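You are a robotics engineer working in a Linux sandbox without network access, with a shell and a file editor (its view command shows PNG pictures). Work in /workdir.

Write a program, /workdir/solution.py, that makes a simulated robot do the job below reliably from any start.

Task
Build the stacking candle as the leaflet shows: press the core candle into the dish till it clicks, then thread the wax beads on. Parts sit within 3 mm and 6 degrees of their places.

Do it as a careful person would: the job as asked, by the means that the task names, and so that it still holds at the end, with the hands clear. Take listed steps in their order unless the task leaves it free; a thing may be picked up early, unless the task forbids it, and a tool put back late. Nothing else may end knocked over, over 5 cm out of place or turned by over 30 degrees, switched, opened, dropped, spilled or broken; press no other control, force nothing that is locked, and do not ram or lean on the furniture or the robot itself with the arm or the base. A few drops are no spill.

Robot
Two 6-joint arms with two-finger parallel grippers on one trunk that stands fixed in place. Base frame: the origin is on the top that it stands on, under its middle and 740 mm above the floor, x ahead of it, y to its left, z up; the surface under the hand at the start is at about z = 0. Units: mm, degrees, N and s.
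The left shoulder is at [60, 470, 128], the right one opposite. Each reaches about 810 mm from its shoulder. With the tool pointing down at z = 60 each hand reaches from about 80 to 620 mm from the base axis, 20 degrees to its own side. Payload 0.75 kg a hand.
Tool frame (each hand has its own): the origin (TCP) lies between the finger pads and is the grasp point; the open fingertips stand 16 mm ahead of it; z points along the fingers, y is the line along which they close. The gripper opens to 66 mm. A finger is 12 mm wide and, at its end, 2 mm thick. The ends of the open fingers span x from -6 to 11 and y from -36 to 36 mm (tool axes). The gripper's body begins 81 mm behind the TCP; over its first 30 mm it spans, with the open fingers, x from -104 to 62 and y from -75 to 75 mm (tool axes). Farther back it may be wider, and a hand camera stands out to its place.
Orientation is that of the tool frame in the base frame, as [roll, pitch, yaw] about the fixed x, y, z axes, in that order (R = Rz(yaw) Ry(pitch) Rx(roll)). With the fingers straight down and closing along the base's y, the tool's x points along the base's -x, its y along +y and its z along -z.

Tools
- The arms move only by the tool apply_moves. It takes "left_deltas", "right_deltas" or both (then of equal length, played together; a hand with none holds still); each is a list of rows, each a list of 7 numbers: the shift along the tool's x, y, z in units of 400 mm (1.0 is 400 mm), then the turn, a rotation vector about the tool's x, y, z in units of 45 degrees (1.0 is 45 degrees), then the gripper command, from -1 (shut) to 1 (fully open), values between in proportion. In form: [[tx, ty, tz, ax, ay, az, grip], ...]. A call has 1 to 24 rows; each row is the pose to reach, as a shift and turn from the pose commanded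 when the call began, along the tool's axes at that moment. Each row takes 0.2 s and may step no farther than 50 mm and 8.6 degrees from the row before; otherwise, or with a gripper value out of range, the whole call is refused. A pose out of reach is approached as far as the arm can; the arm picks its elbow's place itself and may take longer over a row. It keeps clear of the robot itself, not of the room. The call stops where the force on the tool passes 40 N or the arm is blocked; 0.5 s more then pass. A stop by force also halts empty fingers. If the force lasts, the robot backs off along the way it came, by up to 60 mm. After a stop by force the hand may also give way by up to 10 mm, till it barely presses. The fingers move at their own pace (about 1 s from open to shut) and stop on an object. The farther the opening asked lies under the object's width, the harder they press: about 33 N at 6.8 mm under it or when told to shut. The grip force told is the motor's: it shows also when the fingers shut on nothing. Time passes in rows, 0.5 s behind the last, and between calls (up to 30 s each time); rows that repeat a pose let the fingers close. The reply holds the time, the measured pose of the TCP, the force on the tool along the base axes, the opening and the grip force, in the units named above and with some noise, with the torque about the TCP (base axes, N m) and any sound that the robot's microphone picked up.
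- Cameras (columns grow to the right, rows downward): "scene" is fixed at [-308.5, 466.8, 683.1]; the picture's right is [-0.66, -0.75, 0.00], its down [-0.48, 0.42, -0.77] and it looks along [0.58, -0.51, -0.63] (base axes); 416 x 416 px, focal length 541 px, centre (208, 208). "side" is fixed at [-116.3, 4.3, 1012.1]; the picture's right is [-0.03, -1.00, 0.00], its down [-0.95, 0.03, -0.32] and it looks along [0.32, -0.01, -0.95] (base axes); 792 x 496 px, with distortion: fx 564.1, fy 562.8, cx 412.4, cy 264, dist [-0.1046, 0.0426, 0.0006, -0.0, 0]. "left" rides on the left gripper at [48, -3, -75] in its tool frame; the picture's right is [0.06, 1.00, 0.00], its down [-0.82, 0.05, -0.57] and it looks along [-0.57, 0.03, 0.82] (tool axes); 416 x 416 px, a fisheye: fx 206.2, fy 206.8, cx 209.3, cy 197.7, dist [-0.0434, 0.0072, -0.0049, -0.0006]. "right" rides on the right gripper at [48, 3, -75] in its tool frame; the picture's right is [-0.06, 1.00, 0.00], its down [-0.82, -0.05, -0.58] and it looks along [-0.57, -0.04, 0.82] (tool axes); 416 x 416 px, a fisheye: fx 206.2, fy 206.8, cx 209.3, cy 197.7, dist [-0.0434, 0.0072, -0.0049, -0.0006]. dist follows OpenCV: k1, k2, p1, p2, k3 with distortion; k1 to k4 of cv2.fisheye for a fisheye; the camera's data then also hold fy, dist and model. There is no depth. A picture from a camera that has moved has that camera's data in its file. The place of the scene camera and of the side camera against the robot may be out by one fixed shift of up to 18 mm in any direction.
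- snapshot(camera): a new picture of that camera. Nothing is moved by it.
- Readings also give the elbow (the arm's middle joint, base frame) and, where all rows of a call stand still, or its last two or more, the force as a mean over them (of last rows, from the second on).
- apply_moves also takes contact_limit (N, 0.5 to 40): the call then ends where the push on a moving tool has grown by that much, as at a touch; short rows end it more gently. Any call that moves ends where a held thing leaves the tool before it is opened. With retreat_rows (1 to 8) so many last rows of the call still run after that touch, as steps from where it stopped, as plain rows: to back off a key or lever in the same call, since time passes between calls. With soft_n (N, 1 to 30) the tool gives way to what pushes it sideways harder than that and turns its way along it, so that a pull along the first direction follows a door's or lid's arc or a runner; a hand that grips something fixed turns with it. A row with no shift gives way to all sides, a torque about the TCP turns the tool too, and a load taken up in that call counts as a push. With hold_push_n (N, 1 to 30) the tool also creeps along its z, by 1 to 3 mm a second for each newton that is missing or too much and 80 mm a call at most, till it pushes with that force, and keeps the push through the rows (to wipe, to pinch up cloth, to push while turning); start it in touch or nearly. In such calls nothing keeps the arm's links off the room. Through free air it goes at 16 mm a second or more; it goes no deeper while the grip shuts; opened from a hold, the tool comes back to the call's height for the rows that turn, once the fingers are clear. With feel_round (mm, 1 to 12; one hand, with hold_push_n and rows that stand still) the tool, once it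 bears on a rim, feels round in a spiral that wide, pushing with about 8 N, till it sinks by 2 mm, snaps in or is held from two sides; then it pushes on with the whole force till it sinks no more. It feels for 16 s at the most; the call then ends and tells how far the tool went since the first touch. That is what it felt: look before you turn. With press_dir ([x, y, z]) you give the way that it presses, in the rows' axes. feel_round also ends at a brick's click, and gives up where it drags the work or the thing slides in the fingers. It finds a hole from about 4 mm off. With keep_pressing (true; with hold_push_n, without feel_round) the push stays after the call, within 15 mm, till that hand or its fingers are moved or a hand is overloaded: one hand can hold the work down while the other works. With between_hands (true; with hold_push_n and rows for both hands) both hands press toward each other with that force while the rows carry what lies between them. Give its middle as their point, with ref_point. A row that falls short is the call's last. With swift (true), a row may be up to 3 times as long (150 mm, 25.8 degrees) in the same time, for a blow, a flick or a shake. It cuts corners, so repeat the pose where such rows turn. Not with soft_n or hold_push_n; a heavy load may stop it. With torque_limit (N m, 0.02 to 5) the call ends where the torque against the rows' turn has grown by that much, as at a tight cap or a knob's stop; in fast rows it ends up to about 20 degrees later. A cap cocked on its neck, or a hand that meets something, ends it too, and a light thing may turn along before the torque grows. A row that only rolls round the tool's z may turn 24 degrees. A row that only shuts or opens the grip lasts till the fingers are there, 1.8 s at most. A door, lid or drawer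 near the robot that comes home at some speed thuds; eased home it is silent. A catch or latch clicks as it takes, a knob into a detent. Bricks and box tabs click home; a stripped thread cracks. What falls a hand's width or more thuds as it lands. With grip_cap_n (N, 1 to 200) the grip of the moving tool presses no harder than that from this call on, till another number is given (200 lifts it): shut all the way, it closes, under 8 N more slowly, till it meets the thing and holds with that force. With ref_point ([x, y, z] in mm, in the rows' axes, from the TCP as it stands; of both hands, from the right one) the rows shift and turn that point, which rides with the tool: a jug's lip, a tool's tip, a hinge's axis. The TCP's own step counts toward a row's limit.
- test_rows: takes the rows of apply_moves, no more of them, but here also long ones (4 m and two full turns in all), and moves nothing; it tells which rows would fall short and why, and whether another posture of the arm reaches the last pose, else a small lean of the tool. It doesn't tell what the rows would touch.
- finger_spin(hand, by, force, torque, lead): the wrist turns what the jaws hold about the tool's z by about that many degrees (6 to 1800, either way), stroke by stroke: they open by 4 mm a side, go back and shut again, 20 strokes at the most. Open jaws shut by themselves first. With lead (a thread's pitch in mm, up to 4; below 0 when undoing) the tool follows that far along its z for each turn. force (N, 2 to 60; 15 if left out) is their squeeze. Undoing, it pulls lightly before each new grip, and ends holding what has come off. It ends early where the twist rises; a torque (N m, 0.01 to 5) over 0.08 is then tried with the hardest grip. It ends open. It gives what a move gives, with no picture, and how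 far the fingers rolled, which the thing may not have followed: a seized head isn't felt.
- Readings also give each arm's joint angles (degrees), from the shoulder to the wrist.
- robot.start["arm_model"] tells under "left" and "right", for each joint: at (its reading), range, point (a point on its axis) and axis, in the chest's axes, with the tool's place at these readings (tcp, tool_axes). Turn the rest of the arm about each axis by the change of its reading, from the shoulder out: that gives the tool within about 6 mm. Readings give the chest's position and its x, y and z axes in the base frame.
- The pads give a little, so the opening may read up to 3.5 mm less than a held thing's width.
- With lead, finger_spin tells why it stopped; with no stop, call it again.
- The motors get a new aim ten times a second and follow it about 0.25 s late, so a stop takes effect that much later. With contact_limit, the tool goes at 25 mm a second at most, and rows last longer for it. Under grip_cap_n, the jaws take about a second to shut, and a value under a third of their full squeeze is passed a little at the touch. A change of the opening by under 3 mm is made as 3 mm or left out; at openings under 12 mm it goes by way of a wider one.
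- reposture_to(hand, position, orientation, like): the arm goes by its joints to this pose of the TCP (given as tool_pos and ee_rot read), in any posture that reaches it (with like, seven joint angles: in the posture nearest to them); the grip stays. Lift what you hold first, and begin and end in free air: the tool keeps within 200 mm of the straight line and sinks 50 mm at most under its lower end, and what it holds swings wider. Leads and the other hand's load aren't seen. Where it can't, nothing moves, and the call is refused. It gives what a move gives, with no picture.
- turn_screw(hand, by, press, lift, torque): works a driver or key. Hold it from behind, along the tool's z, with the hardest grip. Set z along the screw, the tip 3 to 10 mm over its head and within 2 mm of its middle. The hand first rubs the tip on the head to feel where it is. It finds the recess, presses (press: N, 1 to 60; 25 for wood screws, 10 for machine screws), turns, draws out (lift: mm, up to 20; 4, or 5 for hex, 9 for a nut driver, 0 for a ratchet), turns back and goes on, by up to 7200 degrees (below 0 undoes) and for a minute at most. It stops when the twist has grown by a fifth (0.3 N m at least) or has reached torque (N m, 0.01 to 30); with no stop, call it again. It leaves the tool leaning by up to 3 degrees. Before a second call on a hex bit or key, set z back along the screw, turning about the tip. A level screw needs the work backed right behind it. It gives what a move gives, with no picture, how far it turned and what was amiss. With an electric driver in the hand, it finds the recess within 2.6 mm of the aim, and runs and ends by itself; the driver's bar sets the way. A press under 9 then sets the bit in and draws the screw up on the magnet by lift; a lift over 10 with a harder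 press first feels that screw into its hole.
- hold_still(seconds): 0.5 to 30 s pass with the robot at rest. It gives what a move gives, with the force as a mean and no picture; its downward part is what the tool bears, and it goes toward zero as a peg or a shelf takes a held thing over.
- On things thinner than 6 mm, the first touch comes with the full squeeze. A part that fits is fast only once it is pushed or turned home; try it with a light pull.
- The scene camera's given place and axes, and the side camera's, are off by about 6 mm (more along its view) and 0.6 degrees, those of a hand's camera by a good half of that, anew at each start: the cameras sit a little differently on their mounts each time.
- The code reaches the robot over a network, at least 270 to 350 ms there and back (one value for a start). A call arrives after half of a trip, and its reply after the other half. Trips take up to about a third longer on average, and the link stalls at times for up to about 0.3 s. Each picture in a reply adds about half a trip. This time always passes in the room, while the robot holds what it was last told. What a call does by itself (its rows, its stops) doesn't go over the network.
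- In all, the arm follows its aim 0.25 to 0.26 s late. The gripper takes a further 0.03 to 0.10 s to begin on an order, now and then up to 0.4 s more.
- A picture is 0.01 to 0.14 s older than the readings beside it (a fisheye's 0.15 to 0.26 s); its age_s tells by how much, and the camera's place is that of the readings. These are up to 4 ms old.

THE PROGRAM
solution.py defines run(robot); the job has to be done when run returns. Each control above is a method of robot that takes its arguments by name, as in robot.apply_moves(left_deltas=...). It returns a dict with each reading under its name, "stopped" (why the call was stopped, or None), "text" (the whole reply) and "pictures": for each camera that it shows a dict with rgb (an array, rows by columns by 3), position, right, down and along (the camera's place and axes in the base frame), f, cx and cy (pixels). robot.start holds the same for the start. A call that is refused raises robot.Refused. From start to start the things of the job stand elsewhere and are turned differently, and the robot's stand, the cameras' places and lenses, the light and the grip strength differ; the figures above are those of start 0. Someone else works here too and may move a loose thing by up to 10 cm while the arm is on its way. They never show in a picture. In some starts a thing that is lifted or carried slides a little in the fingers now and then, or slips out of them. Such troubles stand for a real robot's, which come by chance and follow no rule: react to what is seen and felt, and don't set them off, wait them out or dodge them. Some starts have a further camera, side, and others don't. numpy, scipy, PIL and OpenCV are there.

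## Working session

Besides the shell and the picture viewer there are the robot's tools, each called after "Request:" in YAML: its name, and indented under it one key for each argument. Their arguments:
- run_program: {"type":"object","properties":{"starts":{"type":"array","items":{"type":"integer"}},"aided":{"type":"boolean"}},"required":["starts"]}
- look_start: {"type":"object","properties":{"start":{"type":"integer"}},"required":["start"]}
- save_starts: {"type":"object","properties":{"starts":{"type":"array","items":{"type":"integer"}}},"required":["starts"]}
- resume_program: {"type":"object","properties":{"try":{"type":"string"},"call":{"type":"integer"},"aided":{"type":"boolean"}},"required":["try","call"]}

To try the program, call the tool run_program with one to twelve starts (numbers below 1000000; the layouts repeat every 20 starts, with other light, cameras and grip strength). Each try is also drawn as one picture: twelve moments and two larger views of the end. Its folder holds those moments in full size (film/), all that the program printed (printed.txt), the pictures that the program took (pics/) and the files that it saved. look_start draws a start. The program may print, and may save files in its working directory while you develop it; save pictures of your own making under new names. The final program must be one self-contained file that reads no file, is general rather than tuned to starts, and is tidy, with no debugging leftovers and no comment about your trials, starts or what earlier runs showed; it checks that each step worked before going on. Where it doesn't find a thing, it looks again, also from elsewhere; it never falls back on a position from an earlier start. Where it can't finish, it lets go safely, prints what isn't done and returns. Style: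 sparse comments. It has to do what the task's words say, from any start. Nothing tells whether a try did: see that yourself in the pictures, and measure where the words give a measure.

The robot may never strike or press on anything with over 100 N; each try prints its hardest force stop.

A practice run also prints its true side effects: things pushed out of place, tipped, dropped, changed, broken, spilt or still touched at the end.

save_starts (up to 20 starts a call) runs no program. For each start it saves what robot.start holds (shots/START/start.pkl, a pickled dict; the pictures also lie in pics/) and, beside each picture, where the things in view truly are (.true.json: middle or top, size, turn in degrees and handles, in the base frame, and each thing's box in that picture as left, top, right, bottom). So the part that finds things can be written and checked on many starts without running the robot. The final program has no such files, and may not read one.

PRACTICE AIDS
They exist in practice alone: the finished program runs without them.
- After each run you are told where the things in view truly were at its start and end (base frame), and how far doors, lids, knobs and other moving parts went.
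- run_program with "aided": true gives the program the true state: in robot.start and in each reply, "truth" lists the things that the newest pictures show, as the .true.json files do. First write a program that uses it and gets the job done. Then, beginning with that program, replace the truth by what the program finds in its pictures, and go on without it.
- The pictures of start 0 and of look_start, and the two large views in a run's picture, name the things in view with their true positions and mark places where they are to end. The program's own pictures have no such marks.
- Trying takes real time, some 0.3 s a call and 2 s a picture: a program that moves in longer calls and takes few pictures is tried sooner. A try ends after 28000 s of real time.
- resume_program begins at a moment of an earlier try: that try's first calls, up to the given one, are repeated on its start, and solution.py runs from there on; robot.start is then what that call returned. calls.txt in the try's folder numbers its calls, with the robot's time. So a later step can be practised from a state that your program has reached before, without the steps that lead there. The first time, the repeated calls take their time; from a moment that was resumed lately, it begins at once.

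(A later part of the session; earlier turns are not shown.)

```bash
cd /workdir; wc -l src/*.py; cat mk.sh; cat src/a_base.py src/b_view.py
```

```text
  128 src/a_base.py
  220 src/b_view.py
  134 src/c_parts.py
  137 src/d_arm.py
  147 src/e_scene.py
  172 src/f_motion.py
   86 src/g_plan.py
  224 src/h_job.py
   72 src/z_dev.py
 1320 total
#!/bin/sh
cd /workdir; if [ "$1" = final ]; then cat src/[a-y]_*.py > solution.py; else cat src/[a-z]_*.py > solution.py; fi; python -m py_compile solution.py && wc -l solution.py
"""Builds the stacking candle: presses the core into the dish, then threads the seven beads on.

All places are measured with the hand cameras against the work board. Units: mm, degrees, N.
"""
import cv2
import numpy as np
from scipy import ndimage
from scipy.optimize import least_squares
from scipy.sparse.csgraph import dijkstra
from scipy.spatial.transform import Rotation


class Trouble(Exception):
    """A step that did not work."""


# ---------------------------------------------------------------- geometry

UP = np.array([0.0, 0.0, 1.0])
FLIP = np.diag([-1.0, 1.0, -1.0])


def norm(v):
    return np.linalg.norm(v, axis=-1)


def unit(v):
    return v / (norm(v)[..., None] + 1e-12)


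def rot(vector):
    return Rotation.from_rotvec(vector, degrees=True).as_matrix()


def rotvec(R):
    return Rotation.from_matrix(R).as_rotvec(degrees=True)


def inv(R):
    return np.swapaxes(R, -1, -2)


def spin(axis, angle):
    c, s = np.cos(np.radians(angle)), np.sin(np.radians(angle))
    i, j = (axis + 1) % 3, (axis + 2) % 3
    R = np.zeros(np.shape(angle) + (3, 3))
    R[..., axis, axis], R[..., i, i], R[..., j, j], R[..., j, i], R[..., i, j] = 1, c, c, s, -s
    return R


def aim(azimuth, tilt):
    """Tool orientation with the fingers raised by tilt from straight down toward azimuth."""
    return spin(2, azimuth) @ spin(1, -np.asarray(tilt)) @ FLIP


def heading(v):
    return np.degrees(np.arctan2(v[..., 1], v[..., 0]))


def angle(a, b):
    return np.degrees(np.arccos(np.clip((unit(a) * unit(b)).sum(-1), -1, 1)))


def swing(a, b):
    """The least rotation that takes direction a to direction b."""
    return rot(unit(np.cross(a, b) + [1e-9, 0, 0]) * angle(a, b)[..., None])


def circle(n):
    t = np.arange(n) * 2 * np.pi / n
    return np.c_[np.cos(t), np.sin(t), 0 * t]


def grid(*axes):
    return np.stack(np.meshgrid(*axes, indexing='ij'), -1).astype(float)


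def outside(*excess):
    """Signed distance from a box or cylinder, given the excess over each of its half sizes."""
    excess = np.array(excess)
    return np.sqrt((excess.clip(0) ** 2).sum(0)) + excess.max(0).clip(None, 0)


# ---------------------------------------------------------------- the robot's build

UPPER, FORE, HAND, BEND = 305.86, 300.0, 199.74, 11.227
FLANGE = np.array([[0.0, 0, 1], [0, 1, 0], [-1, 0, 0]])
LIMITS = np.array([[-150, 150], [-60, 66], [20, 165], [-115, 115], [14, 118], [-165, 165.0]])
OPEN = 66.0
# Cuts through a finger: z, least and most x, inner and outer distance from its pad.
FINGER = np.array([[16, -2, 9, 0, 2], [8, -4, 10.5, 0, 5], [-2, -7, 12, 0, 9], [-13, -11, 14, 1.5, 13],
                   [-25, -15, 17, 3, 18], [-36, -19, 19, 4, 22], [-46, -22, 25, 5, 27], [-62, -25, 21, 6, 30]])
BODY = np.vstack([
    np.c_[grid([-10, 10], np.linspace(-62, 62, 7), [-86]).reshape(-1, 3), np.full(14, 17)],
    [[0, 0, -110, 38], [0, 24, -112, 30], [0, -24, -112, 30], [0, 0, -150, 34], [0, 0, -200, 38],
     [50, 0, -84, 17], [35, 0, -92, 16], [-50, 0, -128, 24]],
    np.c_[grid([-74, -92], [-10, 10], [-108, -124]).reshape(-1, 3), np.full(8, 14)]])


def finger_cuts(opening):
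    """Corners of the cuts through both fingers, in the tool frame: (2, cuts, 4, 3)."""
    z, x0, x1, y0, y1 = FINGER.T
    one = np.stack([np.c_[x, y + opening / 2, z] for x, y in ((x0, y0), (x1, y0), (x1, y1), (x0, y1))], 1)
    return np.array([one, one * [1, -1, 1]])


def forward(q, upper=UPPER, fore=FORE):
    """Tool place, tool axes and elbow place from the shoulder."""
    q = np.moveaxis(q, -1, 0)
    waist = spin(2, q[0])
    elbow = (waist @ spin(1, q[1] + BEND))[..., 2] * upper
    B = waist @ spin(1, q[1] + q[2] - 90)
    R = B @ spin(0, q[3]) @ spin(1, q[4]) @ spin(0, q[5]) @ FLANGE
    return elbow + B[..., 0] * fore + R[..., 2] * HAND, R, elbow


def inverse(p, R, upper=UPPER, fore=FORE):
    """Joint angles for a tool pose; the arm comes out stretched where it is out of reach."""
    w = p - R[..., 2] * HAND
    d = norm(w)
    slope = 90 - angle(w, UP)
    a, b = (np.degrees(np.arccos(np.clip((m * m + d * d - n * n) / (2 * m * d), -1, 1)))
            for m, n in ((upper, fore), (fore, upper)))
    waist, shoulder, elbow = heading(w), 90 - slope - a - BEND, a + b + BEND
    M = inv(spin(2, waist) @ spin(1, shoulder + elbow - 90)) @ R @ FLANGE.T
    wrist = np.degrees([np.arctan2(M[..., 1, 0], -M[..., 2, 0]), np.arccos(M[..., 0, 0].clip(-1, 1)),
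                        np.arctan2(M[..., 0, 1], M[..., 0, 2])])
    return np.stack([waist, shoulder, elbow, *wrist], -1)


# ---------------------------------------------------------------- pictures

def chroma(rgb):
    """Red and blue against green, as logarithms; these hardly change with shade."""
    a = np.log(rgb + 8)
    return a[..., [0, 2]] - a[..., [1]]


def ramp(x, low, high):
    return np.clip((x - low) / (high - low), 0, 1)


class View:
    """A hand camera's picture with the camera's pose (p, R) and the hand's pose in that camera's frame."""

    def __init__(self, picture, tool_p, tool_R, mount, opening):
        self.raw = self.rgb = picture['rgb'].astype(np.float32)
        self.focal = np.array([picture['f'], picture['fy']])
        self.centre = np.array([picture['cx'], picture['cy']])
        self.lens = np.r_[picture['dist'][::-1], 1]
        self.p, self.R, self.mount, self.white = tool_p, tool_R, mount, 255
        height, width = self.raw.shape[:2]
        pixels = grid(range(height), range(width))[..., ::-1]
        past_palm = self.rays(pixels) @ self.R @ [0.14, 0, 1] > 0
        self.clear = (past_palm & (norm(pixels - [width / 2, height / 2]) < width / 2 - 5)).astype(np.uint8)
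        for finger in self.project(self.p + finger_cuts(opening) @ self.R.T):
            for cut in range(len(FINGER) - 1):
                self.hide(finger[cut:cut + 2].reshape(-1, 2))

    def hide(self, uv):
        cv2.fillConvexPoly(self.clear, cv2.convexHull(uv.round().astype(np.int32)), 0)

    def balance(self, gain):
        glare = ramp(self.raw.min(-1, keepdims=True), 225, 250)
        self.rgb = (self.raw * (gain + (gain[1] - gain) * glare)).astype(np.float32)
        self.white = 255 * gain[1]

    @property
    def eye(self):
        return self.p + self.R @ self.mount[0]

    def project(self, X):
        Y = (X - self.eye) @ (self.R @ self.mount[1])
        t = np.arctan2(norm(Y[..., :2]), Y[..., 2]).clip(0, 1.45)[..., None]
        return unit(Y[..., :2]) * t * np.polyval(self.lens, t * t) * self.focal + self.centre

    def rays(self, uv):
        x = (uv - self.centre) / self.focal
        t = d = norm(x)[..., None]
        for _ in range(4):
            t = d / np.polyval(self.lens, t * t)
        return np.concatenate([unit(x) * np.sin(t), np.cos(t)], -1) @ (self.R @ self.mount[1]).T

    def sample(self, uv):
        """Colours at these pixels, and whether they are in clear view."""
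        flat = uv.reshape(len(uv), -1, 2).astype(np.float32)
        return (cv2.remap(self.rgb, flat, None, cv2.INTER_LINEAR).reshape(uv.shape[:-1] + (3,)),
                cv2.remap(self.clear, flat, None, cv2.INTER_NEAREST).reshape(uv.shape[:-1]) > 0)

    def shows(self, X):
        return self.sample(self.project(X)[None, None])[1].item()

    def rim(self, X, along, outward):
        """Points of a sharp edge with their outward normals in the picture."""
        uv = self.project(X)
        normal = unit(self.project(X + along * 0.1) - uv)[:, ::-1] * [1, -1]
        return X, normal * np.sign(((self.project(X + outward * 0.1) - uv) * normal).sum(1))[:, None]

    def silhouette(self, corners):
        """Points of a small convex body's outline with their outward normals in the picture."""
        uv = self.project(corners)
        order = cv2.convexHull(uv.astype(np.float32), returnPoints=False).ravel()
        a, b = order, np.roll(order, -1)
        length = norm(uv[b] - uv[a])
        ends = np.cumsum(length)
        count = int(np.clip(ends[-1] / 3, 8, 60))
        at = (np.arange(count) + 0.5) / count * ends[-1]
        k = np.searchsorted(ends, at)
        X = corners[b[k]] + (corners[a[k]] - corners[b[k]]) * ((ends[k] - at) / length[k])[:, None]
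        return X, unit(uv[b[k]] - uv[a[k]])[:, ::-1] * [1, -1]


def ending(likeness):
    """The contrast of an edge at which a colour ends, from the colours inside and outside."""
    return lambda inner, outer: likeness(inner) - likeness(outer)


def darker(inner, outer):
    return 2 * np.log((outer.mean(-1) + 8) / (inner.mean(-1) + 8))


def any_step(inner, outer):
    step = norm(np.log((outer + 20) / (inner + 20)))
    return 0.75 * step / (step + 0.12)


def find_edges(view, X, normal, contrast, reach):
    """Seeks an edge along each normal: pixel offset, clarity, and whether X is in view."""
    s = np.arange(-reach - 3, reach + 3.1, 0.5)
    rgb, clear = view.sample(view.project(X)[:, None] + normal[:, None] * s[:, None])
    smooth = ndimage.uniform_filter1d(rgb, 3, axis=1)
    clear = ndimage.minimum_filter1d(clear, 9, axis=1)[:, 6:-6]
    fall = contrast(smooth[:, 3:-9], smooth[:, 9:-3]) * clear
    best = np.argmax(fall * (1 - 0.3 * np.abs(s[6:-6]) / reach), 1)
    rows = np.arange(len(X))
    near = rgb[rows[:, None], best[:, None] + np.arange(1, 12)]
    inner, outer = near[:, :2].mean(1, keepdims=True), near[:, -2:].mean(1, keepdims=True)
    share = ((near - outer) * (inner - outer)).sum(-1) / (norm(inner - outer) ** 2 + 1)
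    offset = s[best + 6] + (share.clip(0, 1).sum(1) - 5.5) / 2
    return offset, ramp(fall[rows, best], 0.15, 0.5), clear[:, clear.shape[1] // 2]


def fit(views, thing, spread, reaches, mover=None, swell=0.25):
    """Shifts and turns the thing, or the one view given as mover, till the outlines lie on the edges seen.

    Spread holds the doubt of the pose beforehand; a seventh unknown takes up the swelling of outlines by blur.
    Returns the share of the visible outline that is matched, the points matched and the information gained.
    """
    mover, sign = (thing, 1) if mover is None else (mover, -1)
    p0, R0 = mover.p, mover.R
    prior = np.diag(np.full(7, swell ** -2))
    prior[:6, :6] = np.linalg.inv(spread) if np.ndim(spread) == 2 else np.diag(np.array(spread, float) ** -2)
    for reach in reaches:
        rows = []
        for view in views:
            for X, normal, contrast in thing.outlines(view):
                steps = view.project(X[:, None] + 0.01 * np.eye(3)) - view.project(X)[:, None]
                slope = sign * 100 * (steps * normal[:, None]).sum(-1)
                rows.append((np.c_[slope, np.radians(np.cross(X - mover.p, slope)), np.ones(len(X))],
                             *find_edges(view, X, normal, contrast, reach)))
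        J, offset, clarity, visible = (np.concatenate(r) for r in zip(*rows))
        moved, step = np.r_[mover.p - p0, rotvec(mover.R @ R0.T), 0], np.zeros(7)
        for scale in np.geomspace(reach * 0.7, max(reach / 8, 0.9), 7):
            weight = clarity / (1 + ((offset - J @ step) / scale) ** 2) ** 2 / max(scale, 1.2) ** 2
            gained = J.T @ (J * weight[:, None])
            step = np.linalg.solve(gained + prior, J.T @ (weight * offset) - prior @ moved)
        mover.p, mover.R = mover.p + step[:3], rot(step[3:6]) @ mover.R
    matched = (clarity * visible / (1 + (offset - J @ step) ** 4)).sum()
    gained = gained[:6, :6] - np.outer(gained[6, :6], gained[6, :6]) / (gained + prior)[6, 6]
    return matched / max(visible.sum(), 10), matched, gained


class Fingertips:
    """The black tips of the open fingers, which show how the camera sits on the hand."""

    def __init__(self, view):
        self.p, self.R = view.p, view.R

    def likeness(self, rgb):
        return ramp(np.log(rgb.max(-1) + 8), 5.1, 4.0)

    def outlines(self, view):
        t = np.linspace(0.15, 0.9, 8)[:, None]
        for side in (1, -1):
            top, low = np.array([9, 33, 16]), np.array([-1.4, 33, 16])
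            for a, b, outward in ((top, low, [0, -1, 0]), (top + [0, 0.5, 0], top + [3.2, 9, -18], [1, 0, 0]),
                                  (low, low + [-6, 1.6, -18], [0, -1, 0])):
                X, along, outward = ((v * np.array([1, side, 1])) @ self.R.T for v in (a + (b - a) * t, b - a, outward))
                yield *view.rim(self.p + X, along, outward), ending(self.likeness)


class Board:
    """The work board: it fixes the frame that everything is measured in."""
    HALF, TOP, TINT = np.array([140.0, 275.0]), 11.0, np.array([-0.03, -0.15])

    def __init__(self, x, y, yaw):
        self.p, self.R = np.array([x, y, self.TOP]), spin(2, yaw)

    def border(self):
        X, outward = [], []
        for k, sign in ((0, 1), (0, -1), (1, 1), (1, -1)):
            t = np.arange(6 - self.HALF[1 - k], self.HALF[1 - k] - 5, 7)
            X.append(np.eye(3)[k] * sign * self.HALF[k] + np.eye(3)[1 - k] * t[:, None])
            outward.append(np.tile(np.eye(3)[k] * sign, (len(t), 1)))
        return self.p + np.vstack(X) @ self.R.T, np.vstack(outward) @ self.R.T

    def likeness(self, rgb):
        return ramp(norm((chroma(rgb) - self.TINT) * [1, 0.6]), 0.19, 0.05) * ramp(rgb.max(-1), 25, 45)

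    def outlines(self, view):
        X, outward = self.border()
        yield *view.rim(X, np.cross(UP, outward), outward), ending(self.likeness)

    def beyond(self, X):
        """How far points lie outside the board's outline, seen from above."""
        return outside(*np.moveaxis(np.abs((X - self.p) @ self.R)[..., :2] - self.HALF, -1, 0))

    def distance(self, X):
        return np.minimum(X[..., 2], outside(self.beyond(X), X[..., 2] - self.TOP))

    def gain(self, view):
        """The white balance that gives the board its true tint in this view."""
        X = self.p + grid(range(-120, 121, 12), range(-252, 253, 12), [0]).reshape(-1, 3) @ self.R.T
        rgb, clear = view.sample(view.project(X))
        rgb = rgb[clear & (rgb.max(1) > 50) & (rgb.max(1) < 240)]
        if len(rgb) < 100:
            return None
        red, blue = np.exp(1.06 * (self.TINT - np.median(chroma(rgb), 0)))
        return np.array([red, 1, blue])

    @classmethod
    def seek(cls, view):
        """The board as it appears in one view: green inside its outline and wood outside."""
        cell, low = 4, np.array([-100, -560])
        rgb, clear = view.sample(view.project(grid(range(low[0], 720, cell), range(low[1], 560, cell), [cls.TOP])[:, :, 0]))
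        clear = (clear & (rgb.max(-1) > 40)).astype(np.float32)
        warmth = chroma(rgb) @ [1, -0.3]
        warmth = np.clip(warmth - np.median(warmth[clear > 0]), -0.3, 0.3) * clear
        known = ndimage.gaussian_filter(clear, 2.5)
        warmth = np.where(known > 0.5, ndimage.gaussian_filter(warmth, 2.5) / (known + 1e-6), np.nan)
        places, best = grid(range(160, 440, 8), range(-150, 150, 8)).reshape(-1, 1, 2), (0, None)
        for yaw in range(-24, 25, 2):
            X, outward = cls(0, 0, yaw).border()
            inner, outer = (warmth[tuple(((places + (X + d * outward)[::2, :2] - low) / cell).astype(int).T)] for d in (-20, 20))
            score = np.nansum(np.minimum(outer - inner, 0.2) - 0.04, 0)
            if score.max() > best[0]:
                best = score.max(), cls(*places[score.argmax(), 0], yaw)
        return best[1] if best[0] > 2 else None
```

```bash
cd /workdir; cat src/c_parts.py src/d_arm.py
```

```text
# ---------------------------------------------------------------- the parts

def tint(hue, width, weak, strong):
    """Likeness to a colour, given by its direction in chroma and the strength from which it counts."""
    def likeness(rgb):
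        c = chroma(rgb)
        off = np.abs((heading(c) - hue + 180) % 360 - 180)
        return ramp(off, width * 1.5, width * 0.7) * ramp(norm(c), weak, strong) * ramp(rgb.max(-1), 30, 50)
    return likeness


def pale(centre):
    """Likeness to a light wax in full light."""
    return lambda rgb: ramp(np.log(rgb.min(-1) + 1), 4.4, 5.5) * ramp(norm(chroma(rgb) - centre), 0.25, 0.1)


def waxy(rgb):
    """Whether a colour may be a light wax, in any light."""
    return ramp(norm(chroma(rgb) - [0.04, -0.15]), 0.5, 0.3) * ramp(rgb.max(-1), 45, 80)


BRASS, SLATE, TABLE = tint(-77, 14, 0.5, 1.0), tint(145, 55, 0.02, 0.12), tint(-64, 14, 0.12, 0.24)


class Part:
    """A solid about its z axis: a profile of (z, radius), round or with flat sides."""
    BORE = 7.3

    def __init__(self, name, likeness, profile, sides=0, grip=0.0, light=False):
        self.name, self.likeness, self.sides, self.light = name, likeness, sides, light
        self.grips = grip + np.arange(0, 8, 1.25)
        self.profile = np.array(profile, float)
        self.ring = circle(24)
        if sides:
            self.ring /= np.cos(np.radians((np.arange(24) * 15 + 180 / sides) % (360 / sides) - 180 / sides))[:, None]
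        self.corners = self.solid(self.profile)
        self.half, self.width = self.profile[-1, 0], 2 * self.profile[:, 1].max()
        self.radius = norm(self.corners[:, :2]).max()
        self.reversible = np.allclose(self.profile[:, 1], self.profile[::-1, 1])
        self.p, self.R, self.loose = None, np.eye(3), True

    def solid(self, profile):
        return np.vstack([self.ring * r + z * UP for z, r in profile])

    def placed(self, X):
        return self.p + X @ self.R.T

    def edge(self, view, z, radius, count):
        ring = circle(count)
        return view.rim(self.placed(ring * radius + z * UP), np.cross(UP, ring) @ self.R.T, ring @ self.R.T)

    def contrast(self, inner, outer):
        fall = self.likeness(inner) - self.likeness(outer)
        return 0.4 * fall.clip(0) + waxy(inner) * any_step(inner, outer) if self.light else fall

    def outlines(self, view):
        yield *view.silhouette(self.placed(self.corners)), self.contrast
        eye = (view.eye - self.p) @ self.R
        if abs(eye[2]) - self.half > 0.15 * norm(eye):
            yield *self.edge(view, np.sign(eye[2]) * self.half, self.BORE, 18), darker

    def distance(self, X):
        Y = (X - self.p) @ self.R
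        return outside(norm(Y[..., :2]) - self.radius, np.abs(Y[..., 2]) - self.half)

    def balls(self):
        """Spheres (x, y, z, radius) that fill the part, in its own frame."""
        r = min(self.half, self.radius)
        return np.c_[circle(8) * (self.radius - r), np.full(8, r + 2)]

    def skin(self):
        ends = [(z, r * share) for z, r in self.profile[[0, -1]] for share in (0.25, 0.5, 0.75)]
        sides = [a + (b - a) * t for a, b in zip(self.profile, self.profile[1:]) for t in (0.33, 0.67)]
        return np.vstack([self.corners, self.solid(ends + sides)])


class Core(Part):
    """The core candle; `sunk` is the length of its foot that is hidden."""
    SHOULDER = 94.0

    def __init__(self):
        super().__init__('core candle', pale([0.04, -0.15]), [(-102.5, 6), (85, 6), (94, 1.5), (102.5, 1)], light=True)
        self.grips = np.arange(8, 49, 10)
        self.sunk = 0.0

    def outlines(self, view):
        cuts = np.linspace(self.sunk - self.half, 70, 5)
        for k, (a, b) in enumerate(zip(cuts, [*cuts[1:], np.inf])):
            profile = [(a, 6), (b, 6)] if k < 4 else [(a, 6), *self.profile[1:3]]
            X, normal = view.silhouette(self.placed(self.solid(profile)))
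            z = (X - self.p) @ self.R[:, 2]
            real = ((z > a + 0.5) | (k == 0)) & (z < b - 0.5)
            if real.any():
                yield X[real], normal[real], self.contrast

    def balls(self):
        return np.c_[np.linspace(-96, 96, 14)[:, None] * UP, np.full(14, 7)]


class Dish(Part):
    """The dish with its brass socket, and the core once that is in; the origin is the socket's mouth."""
    HEIGHT, DEPTH, RIM, SOCKET = 30.0, 18.0, 65.7, 16.0

    def __init__(self):
        super().__init__('dish', SLATE, [(-self.HEIGHT, 50), (-9, self.RIM)])
        self.core, self.covered = None, False

    def outlines(self, view):
        yield *self.edge(view, -9, self.RIM, 48), self.contrast
        if not self.covered:
            yield *self.edge(view, 0, self.SOCKET, 24), ending(BRASS)
        if self.core:
            self.core.p, self.core.R = self.placed((self.core.half - self.DEPTH) * UP), self.R
            yield from self.core.outlines(view)

    def distance(self, X):
        across, z = norm((X - self.p)[..., :2]), (X - self.p)[..., 2]
        return np.minimum(outside(across - self.RIM, z + 9), outside(across - self.SOCKET, z))


def make_beads():
    """The beads in the leaflet's order, from the bottom up."""
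    def disc(r, half, edge):
        return [(-half, r - edge), (edge - half, r), (half - edge, r), (half, r - edge)]
    ball = [(z, np.sqrt(23.5 ** 2 - z * z)) for z in np.linspace(-17.5, 17.5, 9)]
    return [Part('pink fluted bead', tint(18, 22, 0.15, 0.5), disc(27.5, 12, 2)),
            Part('yellow hexagon bead', tint(-82, 14, 0.5, 1.0), disc(23, 10, 2), sides=6),
            Part('green ball bead', tint(-128, 16, 0.22, 0.55), ball),
            Part('white disc bead', pale([0.01, -0.04]), disc(27, 8, 2), light=True),
            Part('purple square bead', tint(60, 20, 0.15, 0.5), disc(18, 13, 1.5), sides=4),
            Part('orange disc bead', tint(-46, 15, 0.6, 0.95), disc(21, 8, 2)),
            Part('blue cone bead', tint(138, 22, 0.27, 0.55), [(-14, 18), (-12, 19), (-6, 19), (14, 10.5)], grip=-5.0)]


# ---------------------------------------------------------------- arms

def pose_in(reply, name):
    return (np.array(reply[name + '_tool_pos'], float),
            Rotation.from_euler('xyz', reply[name + '_ee_rot'], degrees=True).as_matrix())


class Arm:
    """An arm's state, and how its true pose differs from its readings, learnt from views of the board."""
    # Doubt in the joint zeros, shoulder place, base lean, link lengths, tool offset and camera turn.
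    DOUBT = np.array([4, 1, 1, 4, 2.5, 2.5, 40, 40, 2, 0.3, 0.3, 2, 2, 1.5, 1.5, 1.5, 0.4, 0.4, 0.4])
    SCATTER = np.array([1.5, 1.5, 1.5, 0.25, 0.25, 0.25])

    def __init__(self, name, start):
        self.name, self.side = name, 1 if name == 'left' else -1
        self.shoulder = np.array([60.0, 470.0 * self.side, 128.0])
        self.read(start)
        self.command = pose_in(start, name)
        self.grip = OPEN
        self.lag = np.array([[-0.1, 0.1], [-1.5, 0], [-0.7, 0.05], [0, 0.25], [-0.35, 0.05], [-0.2, 0.1]])
        self.error, self.doubt = np.zeros(19), np.diag(self.DOUBT ** 2)
        self.shift, self.twist = np.zeros(3), np.eye(3)
        self.sightings, self.gains, self.mounts = [], [], []
        self.load = self.held = None
        self.synced = self.parked = False
        picture, (p, R) = start['pictures'][name], self.command
        axes = Rotation.from_matrix(np.array([picture[k] for k in ('right', 'down', 'along')]).T).as_matrix()
        self.mount = R.T @ (picture['position'] - p), R.T @ axes
        self.find_fingers(picture)

    def read(self, reply):
        self.q = self.joints(*pose_in(reply, self.name))
        self.angles, self.opening = list(reply[self.name + '_joint angles']), reply[self.name + '_gripper_width']
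        self.force = np.array(reply[self.name + '_ft_force'])

    def joints(self, p, R):
        return inverse(p - self.shoulder, R)

    def nominal(self, q):
        p, R, _ = forward(q)
        return p + self.shoulder, R

    def model(self, q, error):
        p, R, elbow = forward(q + error[:6], UPPER + error[11], FORE + error[12])
        lean, base = rot([*error[9:11], 0]), self.shoulder + error[6:9]
        return (p + R @ error[13:16]) @ lean.T + base, lean @ R, elbow @ lean.T + base

    def pose(self, q=None):
        p, R, _ = self.model(self.q if q is None else q, self.error)
        return p + self.shift, self.twist @ R

    def solve(self, p, R):
        """The joint readings at which the tool truly has this pose."""
        e = self.error
        lean = rot([*e[9:11], 0])
        R = lean.T @ self.twist.T @ R
        p = (p - self.shift - self.shoulder - e[6:9]) @ lean - R @ e[13:16]
        return inverse(p, R, UPPER + e[11], FORE + e[12]) - e[:6]

    def slack(self, q):
        """Degrees left to the nearest joint limit; the elbow may not swing far out to the side either."""
        sideways = self.side * 300 * np.sin(np.radians(q[..., :2])).prod(-1)
        return np.minimum(np.minimum(q - LIMITS[:, 0], LIMITS[:, 1] - q).min(-1), (85 - sideways) / 4)

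    def spheres(self, q, opening, loaded=True):
        """Middles and radii of spheres that cover the hand, its load and the forearm."""
        p, R, elbow = self.model(q, self.error)
        hand = [np.c_[finger_cuts(opening).reshape(-1, 3), np.zeros(8 * len(FINGER))], BODY + [0, 0, 0, 3]]
        if self.load and loaded:
            balls = self.load.balls()
            hand.append(np.c_[self.held[0] + balls[:, :3] @ self.held[1].T, balls[:, 3]])
        hand, wrist = np.vstack(hand), (p - R[..., 2] * HAND)[..., None, :]
        forearm = wrist + (elbow[..., None, :] - wrist) * np.linspace(0.15, 0.75, 4)[:, None]
        X = np.concatenate([p[..., None, :] + hand[:, :3] @ inv(R), forearm], -2)
        return X + self.shift, np.r_[hand[:, 3], np.full(4, 40)]

    def take(self, part, p, R):
        """Notes how the part sits in the hand, whose pose is given."""
        self.load, self.held = part, (R.T @ (part.p - p), R.T @ part.R)

    def view(self, picture, opening):
        view = View(picture, *self.model(self.q, self.error)[:2], (self.mount[0], rot(self.error[16:]) @ self.mount[1]), opening)
        if self.gains:
            view.balance(np.median(self.gains[-9:], 0))
        return view

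    def find_fingers(self, picture):
        """Corrects the camera's place on the hand by where the open fingers show."""
        view = self.view(picture, OPEN)
        view.clear[:] = 1
        tips = Fingertips(view)
        if fit([view], tips, [4, 4, 5, 0.01, 0.01, 0.01], (20, 14, 10, 6, 3, 3))[0] > 0.55:
            self.mounts.append(self.mount[0] - view.R.T @ (tips.p - view.p))
            self.mount = np.median(self.mounts, 0), self.mount[1]

    def misfit(self, error, q, p, R, turn):
        """How the poses seen (with the camera's turn then assumed) differ from those of the model."""
        at, axes, _ = self.model(q, error)
        seen = R @ turn @ rot(error[16:]).T
        eye = (R - seen) @ self.mount[0]
        return np.concatenate([p + eye - at, rotvec(seen @ inv(axes))], -1)

    def locate(self, view, board):
        """Fixes the view's pose by the board's edges and learns from it. Tells whether that worked."""
        guess, turn = (view.p, view.R), rot(self.error[16:])
        slope = np.array([self.misfit(self.error + step, self.q, *guess, turn) for step in 0.01 * np.eye(19)]) * 100
        spread = slope.T @ self.doubt @ slope + np.diag(self.SCATTER ** 2)
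        reach = np.clip(14 * np.sqrt(np.trace(spread[3:, 3:])), 8, 36)
        share, matched, gained = fit([view], board, spread, np.geomspace(reach, 3, 7 if reach > 12 else 4), mover=view)
        if share < 0.45 or matched < 20:
            view.p, view.R = guess
            return False
        moved = np.r_[view.p - guess[0], rotvec(view.R @ guess[1].T)]
        faint = gained + 1e-3 * np.diag(self.SCATTER ** -2)
        free = np.linalg.solve(faint, (gained + np.linalg.inv(spread)) @ moved)
        whiten = np.linalg.cholesky(np.linalg.inv(np.linalg.inv(faint) + np.diag(self.SCATTER ** 2) / 2)).T
        self.sightings.append((self.q, view.p, view.R, turn, whiten, free - moved))
        self.learn()
        return True

    def learn(self):
        q, p, R, turn, whiten, rest = map(np.array, zip(*self.sightings))
        near = 0.3 + 0.7 * np.exp(-(norm((q - self.q) * [1, 1, 1, 0.5, 0.5, 0.5]) / 40) ** 2)

        def residual(error):
            r = (whiten @ (self.misfit(error, q, p, R, turn) + rest)[..., None])[..., 0]
            return np.r_[(r * (near / (1 + (r * r).sum(1) / 40) ** 0.25)[:, None]).ravel(), error / self.DOUBT]

        best = least_squares(residual, self.error, x_scale=self.DOUBT, max_nfev=8)
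        self.error, self.doubt = best.x, np.linalg.inv(best.jac.T @ best.jac)

    def anchor(self, view):
        """Makes the poses near here agree with this view."""
        p, R, _ = self.model(self.q, self.error)
        self.shift, self.twist = view.p - p, view.R @ R.T
```

```bash
cd /workdir; cat src/e_scene.py src/f_motion.py
```

```text
# ---------------------------------------------------------------- the scene

def ring_kernel(shape, size):
    """A filter that answers to a patch with nothing like it around; shape gives the distance from the patch."""
    d = shape(grid(*[np.arange(-size, size + 1) * Scene.CELL] * 2))
    inner, outer = d < 0, (d > 7) & (d < 20)
    return inner / inner.sum() - outer / outer.sum()


class Scene:
    """Where the board, the parts and the obstacles are."""
    CELL, MAST, REACH = 4, 55.0, 220.0

    def __init__(self):
        self.board, self.mast = None, np.zeros(2)
        self.dish, self.core, self.beads = Dish(), Core(), make_beads()
        self.stack = []
        self.holder = Part('holder', TABLE, [(-11, 22), (11, 22)])
        self.cells = grid(range(-60, 640, self.CELL), range(-560, 560, self.CELL), [0])[:, :, 0]

    def things(self, skip=()):
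        return [t for t in (self.dish, self.core, self.holder, *self.beads) if t.p is not None and t not in skip]

    def distance(self, X, skip=()):
        """How far points are from the mast and the parts."""
        return np.min([norm(X[..., :2] - self.mast) - self.MAST] + [t.distance(X) for t in self.things(skip)], 0)

    def leeway(self, X):
        """How far points are from where other things may stand: behind the board and beyond its ends."""
        over = (X - self.board.p) @ self.board.R
        behind, beside = over[..., 0] - Board.HALF[0], np.abs(over[..., 1]) - Board.HALF[1]
        return np.minimum(outside(25 - behind, X[..., 2] - 270), outside(30 - beside, X[..., 2] - 170))

    def clearance(self, X, skip=()):
        if self.core.p is None and self.dish.p is None:
            return np.minimum(self.distance(X), X[..., 2] - 240)
        return np.min([self.distance(X, skip), self.board.distance(X), self.leeway(X)], 0)

    def rest(self, part):
        """Lets the part down on the board or the table; over the board's edge it leans."""
        if part is self.dish:
            part.p, part.R = np.r_[part.p[:2], Board.TOP + part.HEIGHT], np.eye(3)
            return
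        axis = part.R[:, 2]
        standing = abs(axis[2]) > 0.6
        level = swing(axis, UP * np.sign(axis[2]) if standing else axis * [1, 1, 0]) @ part.R
        outward = unit(self.board.beyond(part.p + np.eye(3)) - self.board.beyond(part.p - np.eye(3)))
        overhangs = standing and part is not self.core and self.board.beyond(part.p) > 0
        R = rot(np.cross(UP, outward) * np.arange(40 if overhangs else 1)[:, None]) @ level
        X = part.p * [1, 1, 0] + part.skin() @ inv(R)
        z = (np.where(self.board.beyond(X) < 1, Board.TOP, 0) - X[..., 2]).max(1)
        best = np.argmin(z + 0.02 * np.arange(len(z)))
        part.p, part.R = np.r_[part.p[:2], z[best]], R[best]

    def examine(self, part, views, reach=10):
        """Fits a part that rests near where it is thought to be. Returns how well it matches."""
        for reaches, doubt in ((np.geomspace(reach * 1.5, 5, 3), reach), ((4, 3), 2)):
            self.rest(part)
            leaning = 2 < angle(part.R[:, 2], UP) % 90 < 88
            lean = 5 if leaning or (doubt > 2 and abs(self.board.beyond(part.p)) < 12) else 0.3
            turn = 20 if part.sides or abs(part.R[2, 2]) < 0.6 else 0.01
            share, matched, _ = fit(views, part, [doubt, doubt, 0.3 + lean / 4, lean, lean, turn], reaches)
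        return share * min(matched / 14, 1)

    def examine_held(self, part, view):
        """Fits the part in the hand, which can only have slid and turned between the pads."""
        axes = np.kron(np.eye(2), view.R)
        spread = axes @ np.diag(np.array([3, 0.7, 3, 1.5, 4, 1.5]) ** 2) @ axes.T
        share, matched, _ = fit([view], part, spread, (14, 9, 6, 4, 3))
        return share * min(matched / 14, 1)

    def examine_dish(self, view, load=None, lean=0.25):
        """Fits the dish, with the core if that is in. Tells whether it is there."""
        if load:
            view.hide(view.project(load.placed(load.corners * 1.05)))
        self.rest(self.dish)
        before = self.dish.p
        share, matched, _ = fit([view], self.dish, [5, 5, 0.5, lean, lean, 0.01], (16, 10, 6, 4, 3))
        self.dbg = share, matched
        if share < 0.3 or matched < 15:
            self.dish.p = before
            return False
        return True

    def update(self, part, view):
        """Follows up the part, and the beads that lie about, in a new view. Tells whether the part shows."""
        for bead in self.beads:
            if bead is not part and bead not in self.stack and not self.confirm(bead, view):
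                self.seek(bead, [view], around=bead.p, least=0.55)
        return self.confirm(part, view) or self.seek(part, [view], around=part.p)

    def confirm(self, part, view):
        before = part.p, part.R
        if view.shows(part.p) and self.examine(part, [view]) > 0.4:
            return True
        part.p, part.R = before
        return False

    def votes(self, part, views, z, kernels):
        """For each kernel, how much the views speak for the part at each cell."""
        X, total, weight = self.cells + z * UP, 0, 0.15
        for view in views:
            rgb, clear = view.sample(view.project(X))
            sight = clear * ramp(angle(X - view.eye, -UP), 80, 40)
            total, weight = total + part.likeness(rgb) * sight, weight + sight
        return np.array([cv2.filter2D(total / weight, -1, k, borderType=cv2.BORDER_CONSTANT) for k in kernels])

    def guesses(self, part, views, fallen, around):
        """Likely poses of a part, from its colour."""
        upright = [spin(2, a) for a in (np.arange(3) * 120 / part.sides if part.sides else [0])]
        lying = [aim(a, 90) for a in range(0, 360, 10)]
        if part is self.core and fallen:
            bars = [ring_kernel(lambda X: outside(*np.moveaxis(np.abs(X @ R[:2, [2, 1]]) - [100, 5], -1, 0)), 31) for R in lying[:18]]
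            maps, poses = self.votes(part, views, 17, bars), [[R, -R * [1, -1, 1]] for R in lying[:18]]
        elif part is self.core:
            dot = [ring_kernel(lambda X: norm(X) - 5, 7)]
            maps, poses = np.mean([self.votes(part, views, z, dot) for z in range(50, 181, 26)], 0), [upright]
        else:
            disc = [ring_kernel(lambda X: norm(X) - 0.45 * part.width, 20)]
            others = ([] if part.reversible else [FLIP]) + lying[:18 if part.reversible else 36:3] if fallen else []
            maps, poses = self.votes(part, views, 22, disc), [upright + others]
        allowed = (self.board.beyond(self.cells) < self.REACH) & (norm(self.cells[..., :2] - self.mast) > self.MAST + 5)
        if around is not None:
            allowed &= norm((self.cells - around)[..., :2]) < 125
        for other in self.things((part, self.holder, self.dish) if fallen or part is self.core else (part,)):
            allowed &= norm((self.cells - other.p)[..., :2]) > min(other.radius, 25)
        for _ in range(3):
            k, i, j = np.unravel_index(np.argmax(maps * allowed), maps.shape)
            if maps[k, i, j] < 0.12:
                return
            allowed &= norm(self.cells - self.cells[i, j]) > 35
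            for R in poses[k]:
                yield self.cells[i, j] + 22 * UP, R, maps[k, i, j]

    def seek(self, part, views, fallen=False, around=None, least=0.42):
        """Looks for a part anywhere in these views. Tells whether it was found."""
        before, found = (part.p, part.R), []
        for part.p, part.R, vote in list(self.guesses(part, views, fallen, around)):
            near = sorted(views, key=lambda v: norm(v.eye - part.p) + 1000 * (not v.shows(part.p)))[:3]
            share = self.examine(part, [v for v in near if v.shows(part.p)] or near)
            found.append((share + 0.3 * vote + 0.08 * (part.R[2, 2] > 0.6), share, part.p, part.R))
        _, share, *pose = max(found, key=lambda f: f[0], default=(0, 0))
        self.dbg = np.array([f[1] for f in found])
        part.p, part.R = pose if share > least else before
        return share > least


# ---------------------------------------------------------------- moving and looking

class Slip(Trouble):
    """The part has left the fingers."""


class Rig:
    """The robot with its soft arms, and the moves and looks that it can make."""
    CLOSE = np.array([0.12, 0.15, 0.15, 0.4, 0.25, 0.5])
    MARGIN = 30.0

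    def __init__(self, robot):
        self.robot, self.scene = robot, Scene()
        self.arms = [Arm(name, robot.start) for name in ('left', 'right')]
        self.random = np.random.default_rng(0)
        self.sounds = []

    def call(self, arm, tool, **arguments):
        reply = getattr(self.robot, tool)(**arguments)
        for each in self.arms:
            each.read(reply)
            if reply['stopped']:
                each.command, each.synced = pose_in(reply, each.name), False
        self.sounds.append(str(reply.get('heard') or ''))
        if arm.load and arm.opening < 0.6 * arm.load.width:
            raise Slip(f'the {arm.load.name} left the fingers')
        if reply['stopped']:
            raise Trouble(f'the {arm.name} arm was stopped: {reply["stopped"]}')
        return reply

    def play(self, arm, commands, **options):
        """Commands these joint angles, one to a row."""
        (p0, R0), (p, R) = arm.command, arm.nominal(np.array(commands))
        rows = np.c_[(p - p0) @ R0 / 400, rotvec(R0.T @ R) / 45, np.full(len(p), 2 * arm.grip / OPEN - 1)]
        arm.command, arm.parked = (p[-1], R[-1]), False
        return self.call(arm, 'apply_moves', **{arm.name + '_deltas': rows.tolist()}, **options)

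    def set_grip(self, arm, opening):
        arm.grip = min(opening, OPEN)
        self.play(arm, [arm.joints(*arm.command)] * 4)

    def sync(self, arm, p, R):
        """A short move by the joints, after which the commanded pose is known exactly."""
        arm.command, arm.synced = (p, R), True
        angles = Rotation.from_matrix(R).as_euler('xyz', degrees=True)
        self.call(arm, 'reposture_to', hand=arm.name, position=p.tolist(), orientation=angles.tolist(), like=arm.angles)

    def drive(self, arm, aims, insist=False, free=True):
        """Leads the joints through these readings, commanding each one ahead by what it trails."""
        start, command = arm.q, arm.joints(*arm.command)
        low, high = arm.lag.T
        if insist:
            low, high = np.minimum(low, command - start), np.maximum(high, command - start)
        held, way, commands = start, np.zeros(6), [command]
        for q in aims:
            moving = np.abs(q - held) > self.CLOSE
            held, way = np.where(moving, q, held), np.where(moving, np.sign(q - held), way)
            commands.append(np.where(way == 0, command, q + np.where(way > 0, high, low)))
        self.play(arm, ndimage.uniform_filter1d(commands + commands[-1:], 3, axis=0, mode='nearest'))
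        if free:
            for j in np.flatnonzero((arm.q - start) * way > 0.25):
                known = arm.lag[j, int(way[j] > 0)]
                arm.lag[j, int(way[j] > 0)] += 0.4 * np.clip(commands[-1][j] - arm.q[j] - known, -0.5, 0.5)

    def follow(self, arm, path, pace, free=True):
        p, R = arm.nominal(path)
        steps = np.maximum(norm(np.diff(p, axis=0)) / pace, norm(rotvec(R[1:] @ inv(R[:-1]))) / 6.5)
        way = np.r_[0, np.cumsum(steps + 1e-6)]
        calls = int(way[-1] / 13) + 1
        for k in range(calls):
            t = np.linspace(0, 1, int(1.5 * way[-1] / calls) + 3)[1:]
            at = (k + t * t * (3 - 2 * t)) * way[-1] / calls
            self.drive(arm, np.array([np.interp(at, way, joint) for joint in path.T]).T, free=free)

    def reach(self, arm, p, R, pace=15, settle=0, free=True):
        """Moves the tool in a straight line to this true pose."""
        (p0, R0), t = arm.pose(), np.linspace(0, 1, 12)[:, None]
        path = arm.solve(p0 + (p - p0) * t, rot(rotvec(R @ R0.T) * t) @ R0)
        if arm.slack(path).min() < min(-3, arm.slack(arm.q) - 0.5):
            raise Trouble(f'a pose is out of the {arm.name} arm\'s reach')
        if (np.abs(path[-1] - arm.q) > self.CLOSE).any():
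            self.follow(arm, path, pace, free)
        for _ in range(settle):
            if (np.abs(path[-1] - arm.q) > self.CLOSE).any() and norm(arm.pose()[0] - p) > 0.7:
                self.drive(arm, path[[-1, -1]], insist=True, free=free)

    def route(self, arm, goal):
        """The corners of a way by the joints that keeps clear of everything."""
        opening = arm.opening if arm.load else max(arm.grip, arm.opening)
        ends, radii = arm.spheres(np.array([arm.q, goal]), opening)
        room = self.scene.clearance(ends, [arm.load]) - radii
        slack = min(arm.slack(arm.q), arm.slack(goal), 0) - 1

        def clear(q, margin):
            X = arm.spheres(q, opening)[0]
            wanted = np.minimum(margin, (room[:, None] - 2 + margin / 150 * norm(X - ends[:, None])).min(0))
            return (self.scene.clearance(X, [arm.load]) - radii > wanted).all(-1) & (arm.slack(q) > slack)

        for margin in (self.MARGIN, self.MARGIN / 2, self.MARGIN / 4):
            nodes = arm.q + (goal - arm.q) * self.random.uniform(-0.3, 1.3, (300, 1)).clip(0, 1)
            nodes += self.random.normal(0, [12, 15, 15, 15, 15, 15], (300, 6)) * self.random.uniform(0.3, 1.5, (300, 1))
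            nodes = np.vstack([arm.q, goal, nodes[clear(nodes, margin * 1.3)]])
            cost = norm((nodes[:, None] - nodes) * [1, 1, 1, 0.4, 0.5, 0.3]) + 12
            for _ in range(400):
                before, way = dijkstra(cost, indices=1, return_predecessors=True)[1], [0]
                while before[way[-1]] >= 0:
                    way.append(before[way[-1]])
                if way[-1] != 1:
                    break
                for a, b in zip(way, way[1:]):
                    if not clear(np.linspace(nodes[a], nodes[b], int(cost[a, b] / 1.5)), margin).all():
                        cost[a, b] = cost[b, a] = 0
                        break
                else:
                    return nodes[way[1:]]
        raise Trouble(f'the {arm.name} arm finds no clear way')

    def travel(self, arm, p, R):
        for other in self.arms:
            if other is not arm and not other.parked:
                self.park(other)
        self.go(arm, p, R)

    def go(self, arm, p, R):
        if not arm.synced:
            self.sync(arm, *arm.command)
        arm.shift, arm.twist = np.zeros(3), np.eye(3)
        for corner in self.route(arm, arm.solve(p, R)):
            self.follow(arm, np.linspace(arm.q, corner, 30), 25 if arm.load else 35)

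    def park(self, arm):
        self.go(arm, np.array([330.0, 400.0 * arm.side, 320.0]), aim(-25 * arm.side, 10))
        arm.parked = True

    def rise(self, arm):
        """Lifts the hand from where it starts, leaning it outward as far as that needs."""
        p, R = pose_in(self.robot.start, arm.name)
        p[2] = max(p[2], 310)
        poses = rot(unit(np.cross(p - arm.shoulder, UP)) * np.arange(0, 51, 5)[:, None]) @ R
        self.sync(arm, p, poses[np.argmax(arm.slack(arm.joints(p, poses)).clip(None, 5))])

    def align(self, arm, picture):
        """Finds the board in an arm's first picture. The very first one fixes the frame."""
        view = arm.view(picture, arm.opening)
        seen = Board.seek(view)
        gain = seen and seen.gain(view)
        if gain is None:
            return None
        view.balance(gain)
        if self.scene.board is None and fit([view], seen, [15, 15, 0.01, 0.01, 0.01, 3], (30, 20))[1] < 5:
            return None
        board = self.scene.board = self.scene.board or seen
        turn = board.R @ seen.R.T
        view.p, view.R = board.p + turn @ (view.p - seen.p), turn @ view.R
        fit([view], board, [12, 12, 8, 4, 4, 4], (30, 20, 14, 10), mover=view)
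        return view

    def look(self, arm):
        """A picture from the hand's camera, placed by the board's edges; None till the board has been seen."""
        picture = self.robot.snapshot(camera=arm.name)['pictures'][arm.name]
        if arm.opening > OPEN - 1 and len(arm.mounts) < 5:
            arm.find_fingers(picture)
        view = arm.view(picture, arm.opening) if arm.sightings else self.align(arm, picture)
        if view and arm.locate(view, self.scene.board):
            arm.anchor(view)
            gain = self.scene.board.gain(view)
            arm.gains += [] if gain is None else [gain]
        elif arm.sightings:
            view.p, view.R = arm.pose()
        return view if arm.sightings else None
```

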